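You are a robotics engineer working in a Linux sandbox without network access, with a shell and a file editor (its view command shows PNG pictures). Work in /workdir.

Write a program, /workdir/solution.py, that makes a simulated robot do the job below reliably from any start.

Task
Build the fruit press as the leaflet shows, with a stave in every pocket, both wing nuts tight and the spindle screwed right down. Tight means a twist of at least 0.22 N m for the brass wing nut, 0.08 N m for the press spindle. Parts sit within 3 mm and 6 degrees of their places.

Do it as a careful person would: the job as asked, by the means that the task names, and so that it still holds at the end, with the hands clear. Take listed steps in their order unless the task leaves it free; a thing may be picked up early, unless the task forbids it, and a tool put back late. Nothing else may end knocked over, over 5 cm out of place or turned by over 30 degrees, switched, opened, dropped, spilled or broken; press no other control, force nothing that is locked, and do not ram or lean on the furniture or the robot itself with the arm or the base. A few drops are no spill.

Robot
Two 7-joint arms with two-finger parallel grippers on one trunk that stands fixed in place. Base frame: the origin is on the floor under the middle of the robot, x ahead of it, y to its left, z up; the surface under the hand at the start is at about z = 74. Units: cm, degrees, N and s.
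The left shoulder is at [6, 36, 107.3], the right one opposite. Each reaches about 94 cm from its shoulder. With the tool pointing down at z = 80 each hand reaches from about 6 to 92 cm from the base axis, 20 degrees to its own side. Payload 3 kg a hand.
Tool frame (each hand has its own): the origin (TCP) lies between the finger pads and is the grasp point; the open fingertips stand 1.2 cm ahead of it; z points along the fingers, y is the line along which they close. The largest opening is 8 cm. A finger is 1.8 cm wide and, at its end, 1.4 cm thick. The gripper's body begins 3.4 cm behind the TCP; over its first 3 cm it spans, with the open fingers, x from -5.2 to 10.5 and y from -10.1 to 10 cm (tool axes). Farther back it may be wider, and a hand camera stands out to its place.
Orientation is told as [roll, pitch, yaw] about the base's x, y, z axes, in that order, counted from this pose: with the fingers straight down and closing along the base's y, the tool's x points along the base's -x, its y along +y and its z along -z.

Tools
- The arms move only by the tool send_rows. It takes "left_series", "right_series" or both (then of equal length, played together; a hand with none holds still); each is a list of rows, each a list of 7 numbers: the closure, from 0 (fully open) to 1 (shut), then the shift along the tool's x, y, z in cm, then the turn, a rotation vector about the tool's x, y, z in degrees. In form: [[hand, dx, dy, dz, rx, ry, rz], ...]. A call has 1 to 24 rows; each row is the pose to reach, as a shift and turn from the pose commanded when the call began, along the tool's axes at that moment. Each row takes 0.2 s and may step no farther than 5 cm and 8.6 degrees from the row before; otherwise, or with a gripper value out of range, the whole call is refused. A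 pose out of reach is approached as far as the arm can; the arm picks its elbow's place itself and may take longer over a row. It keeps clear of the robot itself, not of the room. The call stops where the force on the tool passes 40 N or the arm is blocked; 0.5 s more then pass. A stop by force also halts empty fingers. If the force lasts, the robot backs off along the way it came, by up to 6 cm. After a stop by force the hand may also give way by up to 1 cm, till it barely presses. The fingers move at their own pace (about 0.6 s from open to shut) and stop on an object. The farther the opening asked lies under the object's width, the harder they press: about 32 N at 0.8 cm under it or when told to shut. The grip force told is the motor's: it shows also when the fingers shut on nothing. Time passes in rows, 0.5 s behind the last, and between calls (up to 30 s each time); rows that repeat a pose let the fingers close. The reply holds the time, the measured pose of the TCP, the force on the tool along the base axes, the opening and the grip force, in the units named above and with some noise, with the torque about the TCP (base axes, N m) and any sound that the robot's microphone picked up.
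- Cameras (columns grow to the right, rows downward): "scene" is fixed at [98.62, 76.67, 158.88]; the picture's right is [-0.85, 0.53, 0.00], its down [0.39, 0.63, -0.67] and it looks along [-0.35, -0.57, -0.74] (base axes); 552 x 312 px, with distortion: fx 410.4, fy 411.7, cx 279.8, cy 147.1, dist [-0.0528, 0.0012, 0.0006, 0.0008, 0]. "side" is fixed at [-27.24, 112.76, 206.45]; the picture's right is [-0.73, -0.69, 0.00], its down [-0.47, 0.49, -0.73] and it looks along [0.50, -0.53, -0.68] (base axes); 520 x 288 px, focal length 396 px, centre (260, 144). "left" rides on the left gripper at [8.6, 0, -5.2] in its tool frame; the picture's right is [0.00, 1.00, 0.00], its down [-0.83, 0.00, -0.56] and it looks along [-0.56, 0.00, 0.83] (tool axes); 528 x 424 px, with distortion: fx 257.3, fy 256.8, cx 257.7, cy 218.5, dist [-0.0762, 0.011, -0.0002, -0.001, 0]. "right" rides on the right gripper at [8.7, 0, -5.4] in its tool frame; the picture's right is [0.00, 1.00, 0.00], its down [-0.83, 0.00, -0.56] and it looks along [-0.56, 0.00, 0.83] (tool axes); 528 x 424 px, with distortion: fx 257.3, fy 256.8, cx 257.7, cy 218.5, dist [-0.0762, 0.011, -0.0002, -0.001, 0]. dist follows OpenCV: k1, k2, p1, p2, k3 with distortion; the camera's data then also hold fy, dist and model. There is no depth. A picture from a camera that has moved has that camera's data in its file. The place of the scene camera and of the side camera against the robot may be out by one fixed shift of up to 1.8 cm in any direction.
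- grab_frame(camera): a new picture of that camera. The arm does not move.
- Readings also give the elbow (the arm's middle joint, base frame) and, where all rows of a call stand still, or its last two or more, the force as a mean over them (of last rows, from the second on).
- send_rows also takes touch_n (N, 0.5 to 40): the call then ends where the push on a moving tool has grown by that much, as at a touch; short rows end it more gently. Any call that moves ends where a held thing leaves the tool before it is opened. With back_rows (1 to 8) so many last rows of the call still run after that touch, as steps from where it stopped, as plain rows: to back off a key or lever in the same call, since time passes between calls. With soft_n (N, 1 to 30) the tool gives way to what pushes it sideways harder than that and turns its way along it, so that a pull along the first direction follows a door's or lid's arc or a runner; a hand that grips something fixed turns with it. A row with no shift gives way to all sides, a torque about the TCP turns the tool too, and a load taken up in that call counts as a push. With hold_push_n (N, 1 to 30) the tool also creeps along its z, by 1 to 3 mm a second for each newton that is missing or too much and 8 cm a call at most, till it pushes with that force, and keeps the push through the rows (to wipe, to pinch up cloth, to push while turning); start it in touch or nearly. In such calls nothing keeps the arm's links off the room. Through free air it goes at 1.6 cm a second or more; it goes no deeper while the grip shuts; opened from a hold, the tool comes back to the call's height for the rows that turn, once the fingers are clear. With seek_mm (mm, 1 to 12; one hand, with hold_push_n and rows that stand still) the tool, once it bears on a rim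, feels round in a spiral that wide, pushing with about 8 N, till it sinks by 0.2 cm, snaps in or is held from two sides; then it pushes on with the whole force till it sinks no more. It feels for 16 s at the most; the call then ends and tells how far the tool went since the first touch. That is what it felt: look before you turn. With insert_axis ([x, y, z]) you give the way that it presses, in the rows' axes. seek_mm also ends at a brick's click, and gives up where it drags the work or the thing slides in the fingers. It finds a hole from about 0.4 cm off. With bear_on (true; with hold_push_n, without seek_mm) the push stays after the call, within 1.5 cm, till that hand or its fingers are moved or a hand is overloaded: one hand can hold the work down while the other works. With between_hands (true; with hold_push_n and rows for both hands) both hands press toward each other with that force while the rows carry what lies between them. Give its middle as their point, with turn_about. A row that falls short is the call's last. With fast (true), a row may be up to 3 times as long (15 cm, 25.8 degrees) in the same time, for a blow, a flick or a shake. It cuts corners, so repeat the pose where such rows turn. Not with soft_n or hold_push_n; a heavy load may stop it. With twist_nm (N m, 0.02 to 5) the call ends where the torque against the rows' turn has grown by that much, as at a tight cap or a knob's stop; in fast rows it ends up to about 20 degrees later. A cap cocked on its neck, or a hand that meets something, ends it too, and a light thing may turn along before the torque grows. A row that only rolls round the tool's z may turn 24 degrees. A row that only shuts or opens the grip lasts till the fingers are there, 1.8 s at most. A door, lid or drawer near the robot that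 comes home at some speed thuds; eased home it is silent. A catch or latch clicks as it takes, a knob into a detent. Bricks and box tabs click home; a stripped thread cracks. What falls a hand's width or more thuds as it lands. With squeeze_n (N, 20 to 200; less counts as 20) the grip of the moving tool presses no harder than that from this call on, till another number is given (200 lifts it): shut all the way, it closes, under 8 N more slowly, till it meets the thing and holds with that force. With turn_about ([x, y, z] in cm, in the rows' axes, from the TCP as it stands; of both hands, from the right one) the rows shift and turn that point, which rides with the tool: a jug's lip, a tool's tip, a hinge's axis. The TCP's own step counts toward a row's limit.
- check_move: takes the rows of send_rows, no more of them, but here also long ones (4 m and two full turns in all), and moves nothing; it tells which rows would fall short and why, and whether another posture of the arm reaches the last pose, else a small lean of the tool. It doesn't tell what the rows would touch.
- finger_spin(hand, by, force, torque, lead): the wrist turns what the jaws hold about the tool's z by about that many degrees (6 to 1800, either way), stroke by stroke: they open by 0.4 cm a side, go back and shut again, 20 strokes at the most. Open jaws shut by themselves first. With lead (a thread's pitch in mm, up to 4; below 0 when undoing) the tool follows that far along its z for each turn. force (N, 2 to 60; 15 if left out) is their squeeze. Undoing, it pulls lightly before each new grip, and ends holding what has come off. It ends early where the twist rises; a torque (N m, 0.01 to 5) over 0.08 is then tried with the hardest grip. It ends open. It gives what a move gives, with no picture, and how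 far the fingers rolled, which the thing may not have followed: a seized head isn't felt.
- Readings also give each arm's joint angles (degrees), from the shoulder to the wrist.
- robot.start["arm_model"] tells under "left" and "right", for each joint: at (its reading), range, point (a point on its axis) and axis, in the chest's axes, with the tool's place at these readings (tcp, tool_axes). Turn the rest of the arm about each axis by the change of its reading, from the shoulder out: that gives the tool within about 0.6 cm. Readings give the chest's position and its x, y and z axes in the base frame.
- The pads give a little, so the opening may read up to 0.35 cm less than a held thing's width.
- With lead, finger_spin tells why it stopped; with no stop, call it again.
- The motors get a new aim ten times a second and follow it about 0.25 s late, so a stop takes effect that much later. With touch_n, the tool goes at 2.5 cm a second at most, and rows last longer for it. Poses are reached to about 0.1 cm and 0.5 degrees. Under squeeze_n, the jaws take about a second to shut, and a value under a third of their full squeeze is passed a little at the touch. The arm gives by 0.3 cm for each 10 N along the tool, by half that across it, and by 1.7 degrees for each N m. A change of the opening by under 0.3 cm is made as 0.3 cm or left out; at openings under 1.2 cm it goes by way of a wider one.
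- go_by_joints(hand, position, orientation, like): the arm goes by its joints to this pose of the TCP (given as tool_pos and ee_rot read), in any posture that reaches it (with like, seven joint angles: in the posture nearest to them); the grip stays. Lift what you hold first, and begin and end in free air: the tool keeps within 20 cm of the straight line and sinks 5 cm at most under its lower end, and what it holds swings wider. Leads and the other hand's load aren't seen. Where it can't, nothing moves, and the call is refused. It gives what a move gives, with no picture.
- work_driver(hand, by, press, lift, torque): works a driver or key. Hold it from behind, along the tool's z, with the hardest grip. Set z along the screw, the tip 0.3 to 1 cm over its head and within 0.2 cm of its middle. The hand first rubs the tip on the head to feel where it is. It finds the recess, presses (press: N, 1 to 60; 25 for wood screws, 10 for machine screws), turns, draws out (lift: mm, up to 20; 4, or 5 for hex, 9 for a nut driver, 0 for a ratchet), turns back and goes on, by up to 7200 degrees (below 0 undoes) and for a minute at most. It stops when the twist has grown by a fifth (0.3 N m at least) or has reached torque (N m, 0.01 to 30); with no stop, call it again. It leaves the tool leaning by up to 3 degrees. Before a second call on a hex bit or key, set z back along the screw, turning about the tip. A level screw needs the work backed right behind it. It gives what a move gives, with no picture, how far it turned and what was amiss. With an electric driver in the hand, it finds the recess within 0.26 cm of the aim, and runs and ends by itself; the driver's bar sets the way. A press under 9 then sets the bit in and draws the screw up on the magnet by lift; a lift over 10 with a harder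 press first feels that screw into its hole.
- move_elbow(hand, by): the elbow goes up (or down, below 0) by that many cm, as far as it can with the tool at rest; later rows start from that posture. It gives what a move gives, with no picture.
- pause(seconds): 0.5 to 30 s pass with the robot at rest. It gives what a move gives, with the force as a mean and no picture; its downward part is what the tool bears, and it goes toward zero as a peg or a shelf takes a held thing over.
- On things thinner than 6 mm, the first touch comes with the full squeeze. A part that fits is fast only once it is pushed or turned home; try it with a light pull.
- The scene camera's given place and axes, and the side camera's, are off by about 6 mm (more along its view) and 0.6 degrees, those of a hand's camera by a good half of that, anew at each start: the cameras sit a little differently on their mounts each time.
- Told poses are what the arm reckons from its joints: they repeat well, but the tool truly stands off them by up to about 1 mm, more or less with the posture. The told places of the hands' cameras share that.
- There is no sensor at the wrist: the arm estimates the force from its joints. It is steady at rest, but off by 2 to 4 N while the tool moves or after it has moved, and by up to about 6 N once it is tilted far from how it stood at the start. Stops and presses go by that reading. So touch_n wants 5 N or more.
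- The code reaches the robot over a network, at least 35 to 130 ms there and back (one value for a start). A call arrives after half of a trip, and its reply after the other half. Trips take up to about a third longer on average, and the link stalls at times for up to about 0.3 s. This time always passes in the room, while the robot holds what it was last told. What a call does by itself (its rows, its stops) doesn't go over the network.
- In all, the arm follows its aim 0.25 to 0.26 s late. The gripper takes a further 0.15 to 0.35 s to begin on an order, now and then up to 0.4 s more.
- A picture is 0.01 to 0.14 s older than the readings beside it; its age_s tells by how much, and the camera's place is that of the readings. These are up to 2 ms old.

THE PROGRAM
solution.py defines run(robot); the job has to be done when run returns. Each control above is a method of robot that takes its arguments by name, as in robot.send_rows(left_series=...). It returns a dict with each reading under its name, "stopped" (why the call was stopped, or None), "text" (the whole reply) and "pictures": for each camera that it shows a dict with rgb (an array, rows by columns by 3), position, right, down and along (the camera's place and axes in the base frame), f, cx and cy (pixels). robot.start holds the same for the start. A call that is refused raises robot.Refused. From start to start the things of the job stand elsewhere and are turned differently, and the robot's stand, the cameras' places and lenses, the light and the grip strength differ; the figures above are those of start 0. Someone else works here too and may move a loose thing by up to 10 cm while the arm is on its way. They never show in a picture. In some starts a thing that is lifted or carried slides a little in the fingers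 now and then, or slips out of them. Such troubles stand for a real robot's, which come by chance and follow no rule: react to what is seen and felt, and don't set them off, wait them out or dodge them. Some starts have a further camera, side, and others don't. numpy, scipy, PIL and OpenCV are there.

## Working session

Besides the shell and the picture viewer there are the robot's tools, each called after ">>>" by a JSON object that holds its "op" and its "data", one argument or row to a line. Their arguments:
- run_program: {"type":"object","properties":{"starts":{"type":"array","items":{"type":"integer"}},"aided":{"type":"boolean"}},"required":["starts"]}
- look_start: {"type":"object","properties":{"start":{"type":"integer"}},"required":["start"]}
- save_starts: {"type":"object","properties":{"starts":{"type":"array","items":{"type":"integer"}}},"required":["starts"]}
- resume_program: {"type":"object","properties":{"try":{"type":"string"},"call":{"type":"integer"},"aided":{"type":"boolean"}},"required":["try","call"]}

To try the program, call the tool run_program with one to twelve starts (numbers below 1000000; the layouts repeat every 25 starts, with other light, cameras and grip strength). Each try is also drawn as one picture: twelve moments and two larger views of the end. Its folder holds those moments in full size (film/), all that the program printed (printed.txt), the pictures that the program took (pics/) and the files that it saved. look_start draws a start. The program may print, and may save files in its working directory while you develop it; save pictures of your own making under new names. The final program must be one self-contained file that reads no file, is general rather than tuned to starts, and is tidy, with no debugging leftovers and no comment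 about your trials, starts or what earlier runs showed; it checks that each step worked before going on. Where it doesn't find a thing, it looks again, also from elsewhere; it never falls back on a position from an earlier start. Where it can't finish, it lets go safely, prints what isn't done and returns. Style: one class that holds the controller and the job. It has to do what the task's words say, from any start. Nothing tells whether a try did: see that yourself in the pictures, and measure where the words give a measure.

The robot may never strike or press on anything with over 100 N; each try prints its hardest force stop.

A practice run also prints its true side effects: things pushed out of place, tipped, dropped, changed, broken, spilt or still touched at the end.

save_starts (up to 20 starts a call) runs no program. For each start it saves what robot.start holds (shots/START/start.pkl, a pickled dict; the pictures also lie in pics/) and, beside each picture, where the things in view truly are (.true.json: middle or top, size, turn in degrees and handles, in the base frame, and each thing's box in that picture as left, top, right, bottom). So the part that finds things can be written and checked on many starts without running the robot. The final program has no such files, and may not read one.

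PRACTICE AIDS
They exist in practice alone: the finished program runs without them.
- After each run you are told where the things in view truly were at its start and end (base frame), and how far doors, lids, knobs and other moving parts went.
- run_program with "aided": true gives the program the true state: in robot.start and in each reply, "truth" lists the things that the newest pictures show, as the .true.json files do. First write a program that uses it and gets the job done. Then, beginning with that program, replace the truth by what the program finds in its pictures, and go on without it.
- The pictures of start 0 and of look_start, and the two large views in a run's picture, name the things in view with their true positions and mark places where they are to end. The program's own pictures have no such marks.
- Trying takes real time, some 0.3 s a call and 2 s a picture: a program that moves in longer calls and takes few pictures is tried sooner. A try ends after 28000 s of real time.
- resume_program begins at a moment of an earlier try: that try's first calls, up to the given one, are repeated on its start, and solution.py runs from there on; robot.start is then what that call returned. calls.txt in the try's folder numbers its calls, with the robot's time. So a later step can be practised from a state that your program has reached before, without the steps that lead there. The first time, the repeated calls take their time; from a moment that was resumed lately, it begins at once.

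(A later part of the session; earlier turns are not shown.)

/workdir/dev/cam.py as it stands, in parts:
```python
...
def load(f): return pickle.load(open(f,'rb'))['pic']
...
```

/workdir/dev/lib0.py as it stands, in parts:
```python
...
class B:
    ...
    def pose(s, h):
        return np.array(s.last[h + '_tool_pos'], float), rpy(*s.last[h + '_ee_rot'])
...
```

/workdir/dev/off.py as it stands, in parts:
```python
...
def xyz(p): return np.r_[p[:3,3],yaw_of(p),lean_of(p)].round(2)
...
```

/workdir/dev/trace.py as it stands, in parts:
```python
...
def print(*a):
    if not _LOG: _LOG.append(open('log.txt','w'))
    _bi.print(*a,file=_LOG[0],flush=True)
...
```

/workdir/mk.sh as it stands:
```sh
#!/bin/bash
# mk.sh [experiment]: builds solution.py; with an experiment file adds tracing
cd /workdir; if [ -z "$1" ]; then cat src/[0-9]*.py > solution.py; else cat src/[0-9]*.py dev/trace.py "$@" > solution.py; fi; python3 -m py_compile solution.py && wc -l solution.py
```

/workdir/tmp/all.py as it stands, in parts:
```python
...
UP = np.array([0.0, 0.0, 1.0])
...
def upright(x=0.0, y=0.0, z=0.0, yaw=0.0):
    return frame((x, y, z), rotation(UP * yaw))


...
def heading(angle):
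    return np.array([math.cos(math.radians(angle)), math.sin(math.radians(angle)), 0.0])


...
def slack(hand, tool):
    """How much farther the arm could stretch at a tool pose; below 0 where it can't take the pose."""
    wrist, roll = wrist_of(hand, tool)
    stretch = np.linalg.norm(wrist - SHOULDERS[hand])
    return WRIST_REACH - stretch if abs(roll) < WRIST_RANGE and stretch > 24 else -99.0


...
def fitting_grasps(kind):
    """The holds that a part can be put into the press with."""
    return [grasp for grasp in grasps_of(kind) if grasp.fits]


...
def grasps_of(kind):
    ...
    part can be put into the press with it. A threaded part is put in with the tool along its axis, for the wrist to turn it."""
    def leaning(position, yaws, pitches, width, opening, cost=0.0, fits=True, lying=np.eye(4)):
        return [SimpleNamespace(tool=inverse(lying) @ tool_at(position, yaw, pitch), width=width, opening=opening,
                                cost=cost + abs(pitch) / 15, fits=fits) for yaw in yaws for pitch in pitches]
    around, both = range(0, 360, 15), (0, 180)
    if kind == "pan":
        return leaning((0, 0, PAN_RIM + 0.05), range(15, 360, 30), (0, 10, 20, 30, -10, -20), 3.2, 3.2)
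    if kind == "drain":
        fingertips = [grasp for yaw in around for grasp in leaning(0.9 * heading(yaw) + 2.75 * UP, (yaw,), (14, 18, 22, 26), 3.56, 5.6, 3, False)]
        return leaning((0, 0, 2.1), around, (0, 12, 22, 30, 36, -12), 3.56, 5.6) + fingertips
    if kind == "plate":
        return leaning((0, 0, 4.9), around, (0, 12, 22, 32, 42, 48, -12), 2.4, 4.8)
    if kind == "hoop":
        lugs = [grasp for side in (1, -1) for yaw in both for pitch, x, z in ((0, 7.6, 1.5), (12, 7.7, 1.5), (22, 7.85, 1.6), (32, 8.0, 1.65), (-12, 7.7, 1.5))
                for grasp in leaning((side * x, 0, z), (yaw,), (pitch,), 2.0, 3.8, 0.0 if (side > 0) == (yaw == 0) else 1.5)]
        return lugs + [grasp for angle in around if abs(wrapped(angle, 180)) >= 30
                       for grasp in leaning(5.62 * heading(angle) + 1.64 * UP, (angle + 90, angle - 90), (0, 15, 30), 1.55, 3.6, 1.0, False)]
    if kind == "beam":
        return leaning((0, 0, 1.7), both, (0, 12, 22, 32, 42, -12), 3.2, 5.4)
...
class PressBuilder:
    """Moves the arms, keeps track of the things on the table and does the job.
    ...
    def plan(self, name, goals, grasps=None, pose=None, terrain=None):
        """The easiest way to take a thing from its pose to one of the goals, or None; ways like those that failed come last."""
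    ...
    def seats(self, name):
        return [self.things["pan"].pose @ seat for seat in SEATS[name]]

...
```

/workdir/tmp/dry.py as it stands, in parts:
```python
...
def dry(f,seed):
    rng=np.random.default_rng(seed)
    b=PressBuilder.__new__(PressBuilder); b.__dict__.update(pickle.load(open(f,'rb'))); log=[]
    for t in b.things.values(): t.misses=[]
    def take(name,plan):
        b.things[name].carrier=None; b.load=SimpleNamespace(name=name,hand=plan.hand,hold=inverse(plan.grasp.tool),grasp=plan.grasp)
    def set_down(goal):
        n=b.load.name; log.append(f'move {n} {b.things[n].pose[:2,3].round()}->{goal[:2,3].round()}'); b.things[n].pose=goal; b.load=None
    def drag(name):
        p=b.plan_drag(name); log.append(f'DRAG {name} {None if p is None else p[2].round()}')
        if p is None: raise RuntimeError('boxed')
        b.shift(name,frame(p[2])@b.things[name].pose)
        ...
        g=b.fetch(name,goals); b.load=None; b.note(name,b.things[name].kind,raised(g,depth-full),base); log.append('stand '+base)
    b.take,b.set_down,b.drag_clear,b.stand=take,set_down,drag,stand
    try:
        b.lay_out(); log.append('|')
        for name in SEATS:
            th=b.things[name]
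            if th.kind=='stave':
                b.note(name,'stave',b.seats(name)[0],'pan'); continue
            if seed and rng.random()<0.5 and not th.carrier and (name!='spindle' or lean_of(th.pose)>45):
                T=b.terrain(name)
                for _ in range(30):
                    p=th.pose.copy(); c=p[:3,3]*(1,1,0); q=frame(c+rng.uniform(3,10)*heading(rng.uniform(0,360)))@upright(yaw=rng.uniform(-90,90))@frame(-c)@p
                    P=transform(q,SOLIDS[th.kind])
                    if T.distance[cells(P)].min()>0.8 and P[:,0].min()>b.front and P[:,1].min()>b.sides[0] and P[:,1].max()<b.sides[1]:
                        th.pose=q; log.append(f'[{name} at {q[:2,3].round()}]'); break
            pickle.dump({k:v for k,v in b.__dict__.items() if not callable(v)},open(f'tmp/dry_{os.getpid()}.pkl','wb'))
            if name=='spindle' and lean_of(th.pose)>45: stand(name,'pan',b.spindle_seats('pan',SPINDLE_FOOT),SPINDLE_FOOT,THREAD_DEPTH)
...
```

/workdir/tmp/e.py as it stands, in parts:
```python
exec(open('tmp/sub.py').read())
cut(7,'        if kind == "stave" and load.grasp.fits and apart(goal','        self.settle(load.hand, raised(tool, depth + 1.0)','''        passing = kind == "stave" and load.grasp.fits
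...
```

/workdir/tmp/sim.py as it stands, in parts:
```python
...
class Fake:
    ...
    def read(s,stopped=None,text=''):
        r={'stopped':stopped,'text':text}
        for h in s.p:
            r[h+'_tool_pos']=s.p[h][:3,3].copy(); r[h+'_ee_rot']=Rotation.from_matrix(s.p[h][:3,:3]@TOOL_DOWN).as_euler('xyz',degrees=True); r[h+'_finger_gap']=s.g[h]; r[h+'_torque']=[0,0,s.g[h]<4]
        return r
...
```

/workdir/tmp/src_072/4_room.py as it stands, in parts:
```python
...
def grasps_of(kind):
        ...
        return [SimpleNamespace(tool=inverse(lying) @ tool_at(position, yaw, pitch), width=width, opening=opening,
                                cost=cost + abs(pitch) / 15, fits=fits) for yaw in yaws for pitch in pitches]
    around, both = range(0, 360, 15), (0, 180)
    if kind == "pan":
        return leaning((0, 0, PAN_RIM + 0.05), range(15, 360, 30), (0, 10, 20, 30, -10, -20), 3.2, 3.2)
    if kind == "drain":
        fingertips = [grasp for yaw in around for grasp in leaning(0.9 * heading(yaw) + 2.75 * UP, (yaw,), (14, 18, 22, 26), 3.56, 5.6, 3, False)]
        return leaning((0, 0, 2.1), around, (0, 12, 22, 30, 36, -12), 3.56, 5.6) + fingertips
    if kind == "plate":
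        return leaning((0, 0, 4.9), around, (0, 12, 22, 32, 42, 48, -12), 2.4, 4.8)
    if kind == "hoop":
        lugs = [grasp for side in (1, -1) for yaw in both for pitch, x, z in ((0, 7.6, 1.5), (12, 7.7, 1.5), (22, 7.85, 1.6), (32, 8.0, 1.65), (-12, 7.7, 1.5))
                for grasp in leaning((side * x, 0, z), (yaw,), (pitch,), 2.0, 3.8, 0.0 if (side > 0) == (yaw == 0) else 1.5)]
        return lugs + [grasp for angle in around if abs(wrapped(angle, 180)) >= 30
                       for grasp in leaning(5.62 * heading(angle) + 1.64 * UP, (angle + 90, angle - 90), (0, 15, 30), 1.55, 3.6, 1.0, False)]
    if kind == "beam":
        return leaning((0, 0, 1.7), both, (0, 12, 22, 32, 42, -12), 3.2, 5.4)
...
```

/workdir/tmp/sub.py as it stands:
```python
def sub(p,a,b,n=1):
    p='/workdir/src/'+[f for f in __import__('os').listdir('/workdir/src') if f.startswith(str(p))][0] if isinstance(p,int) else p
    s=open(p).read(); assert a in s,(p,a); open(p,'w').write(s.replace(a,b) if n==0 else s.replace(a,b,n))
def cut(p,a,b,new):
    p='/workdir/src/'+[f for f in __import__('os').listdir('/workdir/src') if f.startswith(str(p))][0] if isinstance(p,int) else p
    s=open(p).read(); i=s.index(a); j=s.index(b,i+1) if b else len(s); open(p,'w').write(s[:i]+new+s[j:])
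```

```bash
cd /workdir && grep -n "DRAIN_TOP" src/2_*.py | head -3; ls runs/*/state_prepare_pan.pkl | wc -l; cat > tmp/e1.py <<'E'
exec(open('dev/off.py').read())
import collections
D=collections.defaultdict(list)
for f in sorted(glob.glob('runs/*/state_prepare_pan.pkl'))+sorted(glob.glob('tmp/*/s.pkl')):
    try: d=pickle.load(open(f,'rb'))
    except Exception as e: continue
    n=int(f.split('start')[1].split('/')[0])
    t=d['things']
    D[n%25].append((n,t['drain'].pose[:2,3].round(1),t['rack'].pose[:2,3].round(1),round(d['front'],1)))
for k in sorted(D):
    print(k,' | '.join(f'{n}: {a} {b} {c}' for n,a,b,c in {x[0]:x for x in D[k]}.values()))
E
python3 tmp/e1.py; ls shots | wc -l
```

```text
7:DRAIN_TOP, PLATE_TOP, HOOP_TOP, BEAM_TOP, BUSH_TOP = 2.6, 5.35, 1.7, 1.4, 2.4
30:    "plate": (upright(z=PAN_FLOOR + DRAIN_TOP), 15),
148:        return [(circle(4.35, 0.4, 1, 48), "any"), (facing(circle(1.78, DRAIN_TOP - 0.1, 1, 32), eye), "any")]
62
0 0: [89.  35.8] [55.5 40.8] 43.5 | 25: [88.8 35.8] [54.8 41. ] 42.5 | 125: [89.3 35.7] [54.9 41.2] 43.0
1 1: [82.2 38.5] [62.  43.8] 52.2 | 26: [82.2 38.5] [62.2 43.8] 52.5 | 126: [82.7 38.7] [62.6 44. ] 53.0
2 2: [74.5 41.2] [57. 43.] 48.0 | 27: [74.2 41.8] [56.8 43.5] 47.8 | 127: [74.4 41.5] [56.7 43.3] 47.8
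3 3: [78.5 25.5] [55.2 27.2] 42.8 | 28: [79.2 25. ] [56.  27.2] 42.8 | 128: [79.1 25.3] [55.7 27.3] 43.2
4 4: [75.  23.8] [59.  33.2] 43.2 | 29: [74.8 23.8] [58.5 33.2] 42.5 | 129: [75.  23.8] [58.6 33.2] 43.0
5 5: [68.  31.5] [49.8 36.2] 33.0 | 30: [68.5 32. ] [50. 37.] 33.2 | 205: [68.1 31.5] [49.4 37.2] 31.5 | 130: [68.  31.5] [49.3 37.3] 33.0
6 6: [92.5 24. ] [64.2 34.8] 52.8 | 31: [92.2 23.5] [63.8 34.5] 52.2 | 56: [92.  23.8] [63.8 34.8] 52.8 | 206: [92.9 23.3] [64.3 34.5] 52.8 | 131: [92.9 23.5] [64.3 34.6] 52.8
7 7: [81. 40.] [59.8 43.5] 47.8 | 32: [80.5 39.8] [59. 43.] 48.2 | 207: [81.3 40. ] [59.7 43.6] 47.8 | 132: [81.3 40. ] [59.7 43.6] 47.5
8 8: [76.2 31.5] [62.8 36.5] 52.5 | 33: [76.2 31.5] [63.  36.5] 52.8 | 208: [76.2 31.6] [62.8 36.5] 52.8 | 133: [76.2 31.6] [62.9 36.5] 52.5
9 9: [78.5 22.2] [56.  33.2] 42.8 | 34: [78.  22.5] [55.5 33. ] 42.2 | 209: [78.8 22.9] [55.9 33.8] 43.0 | 134: [78.6 22.9] [55.8 33.8] 42.8
10 10: [83.2 35.2] [65.8 38.5] 52.8 | 35: [83.2 35.2] [66. 38.] 52.8 | 210: [83.2 35.3] [65.9 38.5] 52.5 | 135: [83.3 35.3] [66.  38.5] 52.8
11 11: [92.5 35.2] [70.5 37. ] 57.8 | 36: [91.5 34.8] [70.  36.5] 57.5 | 211: [92.2 35. ] [70.7 36.8] 57.2 | 136: [92.5 35. ] [70.8 36.8] 57.8
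12 12: [89.  27.5] [67.  45.2] 53.0 | 212: [89.1 27.3] [66.9 45.3] 52.8 | 137: [89.1 27.3] [66.9 45.3] 52.8
13 13: [86.2 -6.2] [68. 37.] 47.8 | 213: [86.2 -6.1] [68.3 36.6] 47.5 | 113: [86.2 -6.1] [68.3 36.7] 47.8
14 14: [82.8 31.8] [63.8 36. ] 53.0 | 214: [82.6 31.9] [63.8 36.2] 52.5 | 139: [82.6 31.7] [63.8 36.2] 53.0
15 15: [80.2 28. ] [61.2 36. ] 48.2 | 215: [81.  27.9] [61.6 36.4] 47.5 | 115: [81.1 27.9] [61.6 36.3] 47.8
16 16: [86.   3.2] [67.2 27. ] 48.0 | 116: [86.   3.5] [67.5 27. ] 47.8
17 17: [83.2 32.5] [58.8 40.8] 47.5 | 117: [83.5 32.6] [59.  40.7] 47.8
18 18: [83.8 17.8] [65.  29.5] 52.5 | 118: [83.7 18.5] [65.3 30.1] 52.2
19 19: [78.8 25.5] [59.5 31. ] 48.0 | 119: [79.  26.3] [59.5 31.6] 48.0
20 20: [90.  14.8] [64.8 36.5] 53.2 | 120: [90.  14.7] [64.8 36.5] 52.8
21 21: [79.5 21.2] [64.2 26. ] 53.0 | 121: [79.  21.5] [64.2 26.2] 53.0
22 22: [84.8 21.8] [56.2 44.5] 47.5 | 122: [85.6 21.6] [56.5 44.8] 48.0
23 23: [51.2  7.8] [57.8 36.2] 43.2 | 198: [50.8  7.3] [57.3 36.5] 42.8 | 123: [50.8  7.4] [57.2 36.5] 43.0
24 24: [79.  33.8] [63.5 35. ] 52.5 | 124: [79.4 34.1] [64.  35.6] 52.8
25
```

View /workdir/runs/073_start206/film.png

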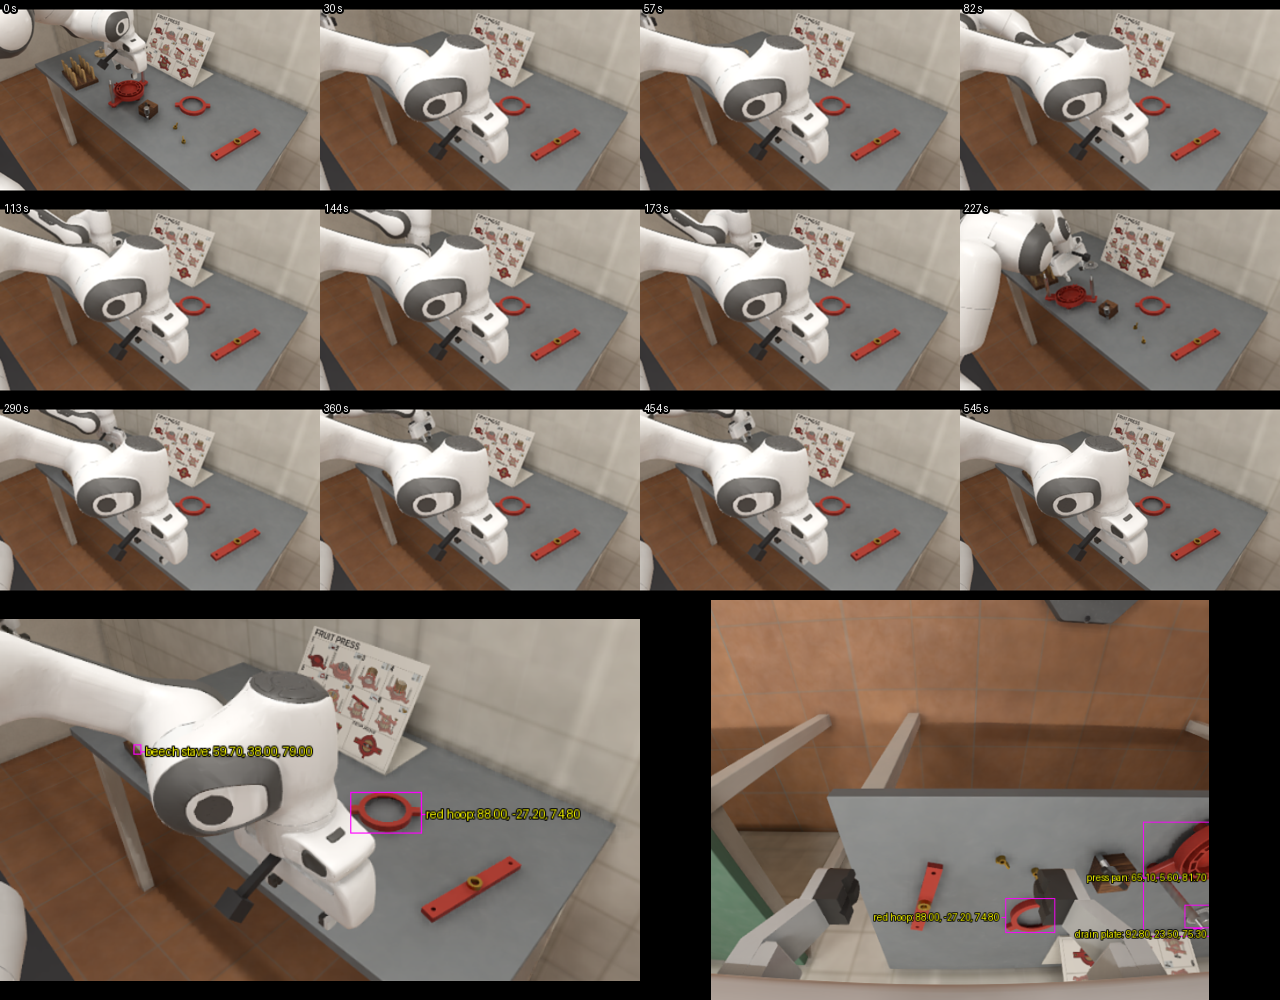

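```bash
cd /workdir && cat tmp/sub.py; cat > tmp/p1.py <<'E'
exec(open('tmp/sub.py').read())
sub(4,'''        fingertips = [grasp for yaw in around for grasp in leaning(0.9 * heading(yaw) + 2.75 * UP, (yaw,), (14, 18, 22, 26), 3.56, 5.6, 3, False)]
        return leaning((0, 0, 2.1), around, (0, 12, 22, 30, 36, -12), 3.56, 5.6) + fingertips
''','''        short = [grasp for yaw in around for grasp in leaning(0.5 * heading(yaw) + 2.2 * UP, (yaw,), (33, 36), 3.56, 5.6, 1.5)]
        fingertips = [grasp for yaw in around for grasp in leaning(0.9 * heading(yaw) + 2.75 * UP, (yaw,), range(14, 39, 4), 3.56, 5.6, 3, False)]
        return leaning((0, 0, 2.1), around, (0, 12, 22, 30, 36, -12), 3.56, 5.6) + short + fingertips
''')
E
python3 tmp/p1.py; cat > tmp/c1.py <<'E'
exec(open('dev/off.py').read())
b=PressBuilder.__new__(PressBuilder); b.__dict__.update(pickle.load(open('runs/073_start206/state_lay_out.pkl','rb')))
for x in (92.6,92.97,93.3,93.6,94.0):
    th=b.things['drain']; th.pose=upright(x,23.45,74); th.misses=[]
    for g in (fitting_grasps('drain'),None):
        p=b.plan('drain',b.seats('drain'),g)
        print(x,p and (round(p.cost,2),p.hand,xyz(p.grasp.tool),p.grasp.fits,round(slack(p.hand,th.pose@p.grasp.tool),2)))
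E
python3 tmp/c1.py
```

```text
def sub(p,a,b,n=1):
    p='/workdir/src/'+[f for f in __import__('os').listdir('/workdir/src') if f.startswith(str(p))][0] if isinstance(p,int) else p
    s=open(p).read(); assert a in s,(p,a); open(p,'w').write(s.replace(a,b) if n==0 else s.replace(a,b,n))
def cut(p,a,b,new):
    p='/workdir/src/'+[f for f in __import__('os').listdir('/workdir/src') if f.startswith(str(p))][0] if isinstance(p,int) else p
    s=open(p).read(); i=s.index(a); j=s.index(b,i+1) if b else len(s); open(p,'w').write(s[:i]+new+s[j:])
92.6 None
92.6 (np.float64(8.16), 'left', array([  -0.9 ,    0.  ,    2.75, -180.  ,   34.  ]), False, np.float64(1.06))
92.97 None
92.97 (np.float64(8.25), 'left', array([  -0.9 ,    0.  ,    2.75, -180.  ,   34.  ]), False, np.float64(0.71))
93.3 None
93.3 (np.float64(8.33), 'left', array([  -0.9 ,    0.  ,    2.75, -180.  ,   34.  ]), False, np.float64(0.39))
93.6 None
93.6 (np.float64(8.4), 'left', array([  -0.9 ,    0.  ,    2.75, -180.  ,   34.  ]), False, np.float64(0.11))
94.0 None
94.0 (np.float64(9.86), 'left', array([  -0.9 ,    0.  ,    2.75, -180.  ,   38.  ]), False, np.float64(0.15))
```

```bash
cd /workdir && cat > tmp/p1.py <<'E'
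exec(open('tmp/sub.py').read())
cut(4,'''        short = [grasp for yaw''','''    if kind == "plate":''','''        short = [grasp for back, z, pitches, cost in ((0.5, 2.2, (33, 36), 1.5), (0.9, 2.75, range(14, 39, 4), 3)) for yaw in around
                 for grasp in leaning(back * heading(yaw) + z * UP, (yaw,), pitches, 3.56, 5.6, cost, False)]
        return leaning((0, 0, 2.1), around, (0, 12, 22, 30, 36, -12), 3.56, 5.6) + short
''')
E
python3 tmp/p1.py; sed -n '/if kind == "drain"/,+4p' src/4_room.py
sed -e 's/^    for t in b.things.values(): t.misses=\[\]/    for t in b.things.values(): t.misses=[]\n    for n,t in list(b.things.items()):\n        if not t.carrier: b.shift(n,frame((rng.uniform(-0.1,0.45),rng.uniform(-0.4,0.4),0))@t.pose)/' -e 's/if seed and rng.random()<0.5/if False and rng.random()<0.5/' tmp/dry.py > tmp/dry2.py; diff tmp/dry.py tmp/dry2.py
time (head -n 12 tmp/states.txt | xargs python3 tmp/dry2.py 1 3 > tmp/d1.txt & tail -n +13 tmp/states.txt | xargs python3 tmp/dry2.py 1 3 > tmp/d2.txt; wait); cat tmp/d1.txt tmp/d2.txt | cut -c1-260
```

```text
    if kind == "drain":
        short = [grasp for back, z, pitches, cost in ((0.5, 2.2, (33, 36), 1.5), (0.9, 2.75, range(14, 39, 4), 3)) for yaw in around
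                 for grasp in leaning(back * heading(yaw) + z * UP, (yaw,), pitches, 3.56, 5.6, cost, False)]
        return leaning((0, 0, 2.1), around, (0, 12, 22, 30, 36, -12), 3.56, 5.6) + short
    if kind == "plate":
6a7,8
>     for n,t in list(b.things.items()):
>         if not t.carrier: b.shift(n,frame((rng.uniform(-0.1,0.45),rng.uniform(-0.4,0.4),0))@t.pose)
24c26
<             if seed and rng.random()<0.5 and not th.carrier and (name!='spindle' or lean_of(th.pose)>45):
---
>             if False and rng.random()<0.5 and not th.carrier and (name!='spindle' or lean_of(th.pose)>45):
059_start125 1 2s |; move spindle [54. -0.]->[74. -6.]; stand pan
061_start126 1 1s |; move hoop [ 87. -18.]->[ 83. -17.]; stand pan
061_start127 1 4s |; move plate [87. 50.]->[74. 51.]; move spindle [ 53. -11.]->[ 72. -21.]; stand pan
061_start128 1 2s |; move spindle [ 49. -26.]->[ 55. -43.]; stand pan
061_start129 1 2s |; move spindle [54. -8.]->[ 68. -22.]; stand pan
061_start130 1 2s |; move spindle [47. -8.]->[ 60. -20.]; stand pan
061_start131 1 7s |; move drain [93. 24.]->[71. 58.]; move plate [90. 49.]->[71. 58.]
061_start132 1 2s |; move spindle [ 47. -11.]->[ 61. -27.]; stand pan
061_start133 1 3s |; DRAG beam [-7.  0.  0.]; move spindle [65. -8.]->[ 70. -33.]; stand pan
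061_start134 1 2s |; move spindle [ 53. -28.]->[ 61. -46.]; stand pan
059_start135 1 5s |; move plate [89. 50.]->[71. 63.]; DRAG second nut [ 5. -5.  0.]; move spindle [ 62. -25.]->[ 73. -38.]; stand pan
061_start136 1 6s |; move drain [93. 35.]->[72. 60.]; move plate [92. 61.]->[72. 60.]; stand pan
059_start125 2 2s |; move spindle [54.  0.]->[74. -6.]; stand pan
061_start126 2 2s |; move hoop [ 87. -18.]->[ 83. -17.]; stand pan
061_start127 2 5s |; move plate [87. 50.]->[74. 51.]; move spindle [ 53. -11.]->[ 72. -21.]; stand pan
061_start128 2 2s |; move spindle [ 49. -27.]->[ 55. -43.]; stand pan
061_start129 2 2s |; move spindle [54. -7.]->[ 68. -22.]; stand pan
061_start130 2 2s |; move spindle [47. -8.]->[ 60. -20.]; stand pan
061_start131 2 7s |; move drain [93. 24.]->[67. 58.]; move plate [90. 49.]->[71. 58.]
061_start132 2 2s |; move spindle [ 48. -11.]->[ 61. -27.]; stand pan
061_start133 2 3s |; DRAG beam [-10.   0.   0.]; move spindle [64. -7.]->[ 70. -33.]; stand pan
061_start134 2 2s |; move spindle [ 53. -28.]->[ 61. -46.]; stand pan
059_start135 2 4s |; move plate [89. 50.]->[71. 63.]; move spindle [ 62. -24.]->[ 73. -38.]; stand pan
061_start136 2 9s |; move drain [93. 35.]->[72. 60.]; DRAG plate [-13.  -3.   0.]; stand pan
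061_start137 1 4s |; move plate [90. 50.]->[67. 71.]; move spindle [59. -3.]->[ 72. -32.]; stand pan
058_start113 1 7s |; move drain [86. -6.]->[ 70. -15.]; move plate [94. 38.]->[70. 62.]; move spindle [ 54. -19.]->[ 59. -38.]; stand pan
059_start139 1 4s |; move plate [91. 47.]->[72. 62.]; stand pan
058_start115 1 2s |; move spindle [ 59. -21.]->[ 66. -41.]; stand pan
059_start116 1 7s |; move drain [86.  3.]->[74. 51.]; move plate [86. 28.]->[74. 52.]
059_start117 1 1s |; move spindle [51. -3.]->[ 70. -29.]; stand pan
059_start118 1 4s |; move plate [88. 36.]->[75. 52.]; move spindle [ 52. -29.]->[ 66. -50.]; stand pan
059_start119 1 2s |; move spindle [ 67. -10.]->[ 65. -38.]; stand pan
061_start120 1 7s |; move drain [90. 15.]->[71. 62.]; move plate [92. 30.]->[71. 59.]; stand pan
059_start121 1 1s |; stand pan
059_start122 1 2s |; move spindle [64. -3.]->[ 67. -32.]; stand pan
059_start123 1 1s |; stand pan
059_start124 1 1s move spindle [ 62. -10.]->[ 70. -57.]; |; stand pan
061_start137 2 4s |; move plate [90. 50.]->[67. 71.]; move spindle [59. -3.]->[ 72. -32.]; stand pan
058_start113 2 7s |; move drain [86. -6.]->[ 70. -15.]; move plate [95. 38.]->[70. 62.]; move spindle [ 54. -19.]->[ 59. -38.]; stand pan
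059_start139 2 4s |; move plate [90. 46.]->[72. 58.]; stand pan
058_start115 2 2s |; move spindle [ 59. -21.]->[ 66. -41.]; stand pan
059_start116 2 4s |; move drain [86.  3.]->[74. 51.]
059_start117 2 2s |; move spindle [51. -4.]->[ 70. -29.]; stand pan
059_start118 2 5s |; move hoop [ 85. -30.]->[ 67. -64.]; move plate [89. 36.]->[75. 52.]; move spindle [ 52. -29.]->[ 66. -46.]; stand pan
059_start119 2 2s |; move spindle [ 67. -10.]->[ 65. -38.]; stand pan
061_start120 2 7s |; move drain [90. 15.]->[71. 62.]; move plate [92. 30.]->[71. 59.]; stand pan
059_start121 2 1s |; stand pan
059_start122 2 2s |; move spindle [64. -3.]->[ 69. -31.]; stand pan
059_start123 2 1s |; stand pan
059_start124 2 2s move spindle [ 62. -10.]->[ 70. -57.]; |; stand pan
real	1m28.524s
user	2m31.893s
sys	0m4.009s
```

```bash
cd /workdir && cp -r src tmp/src_074 && ./mk.sh && cp solution.py tmp/solution_074.py && grep -n "^class \|^def run\|open(\|pickle\|truth" solution.py
```

```text
1981 solution.py
847:class PressBuilder:
1980:def run(robot):
```

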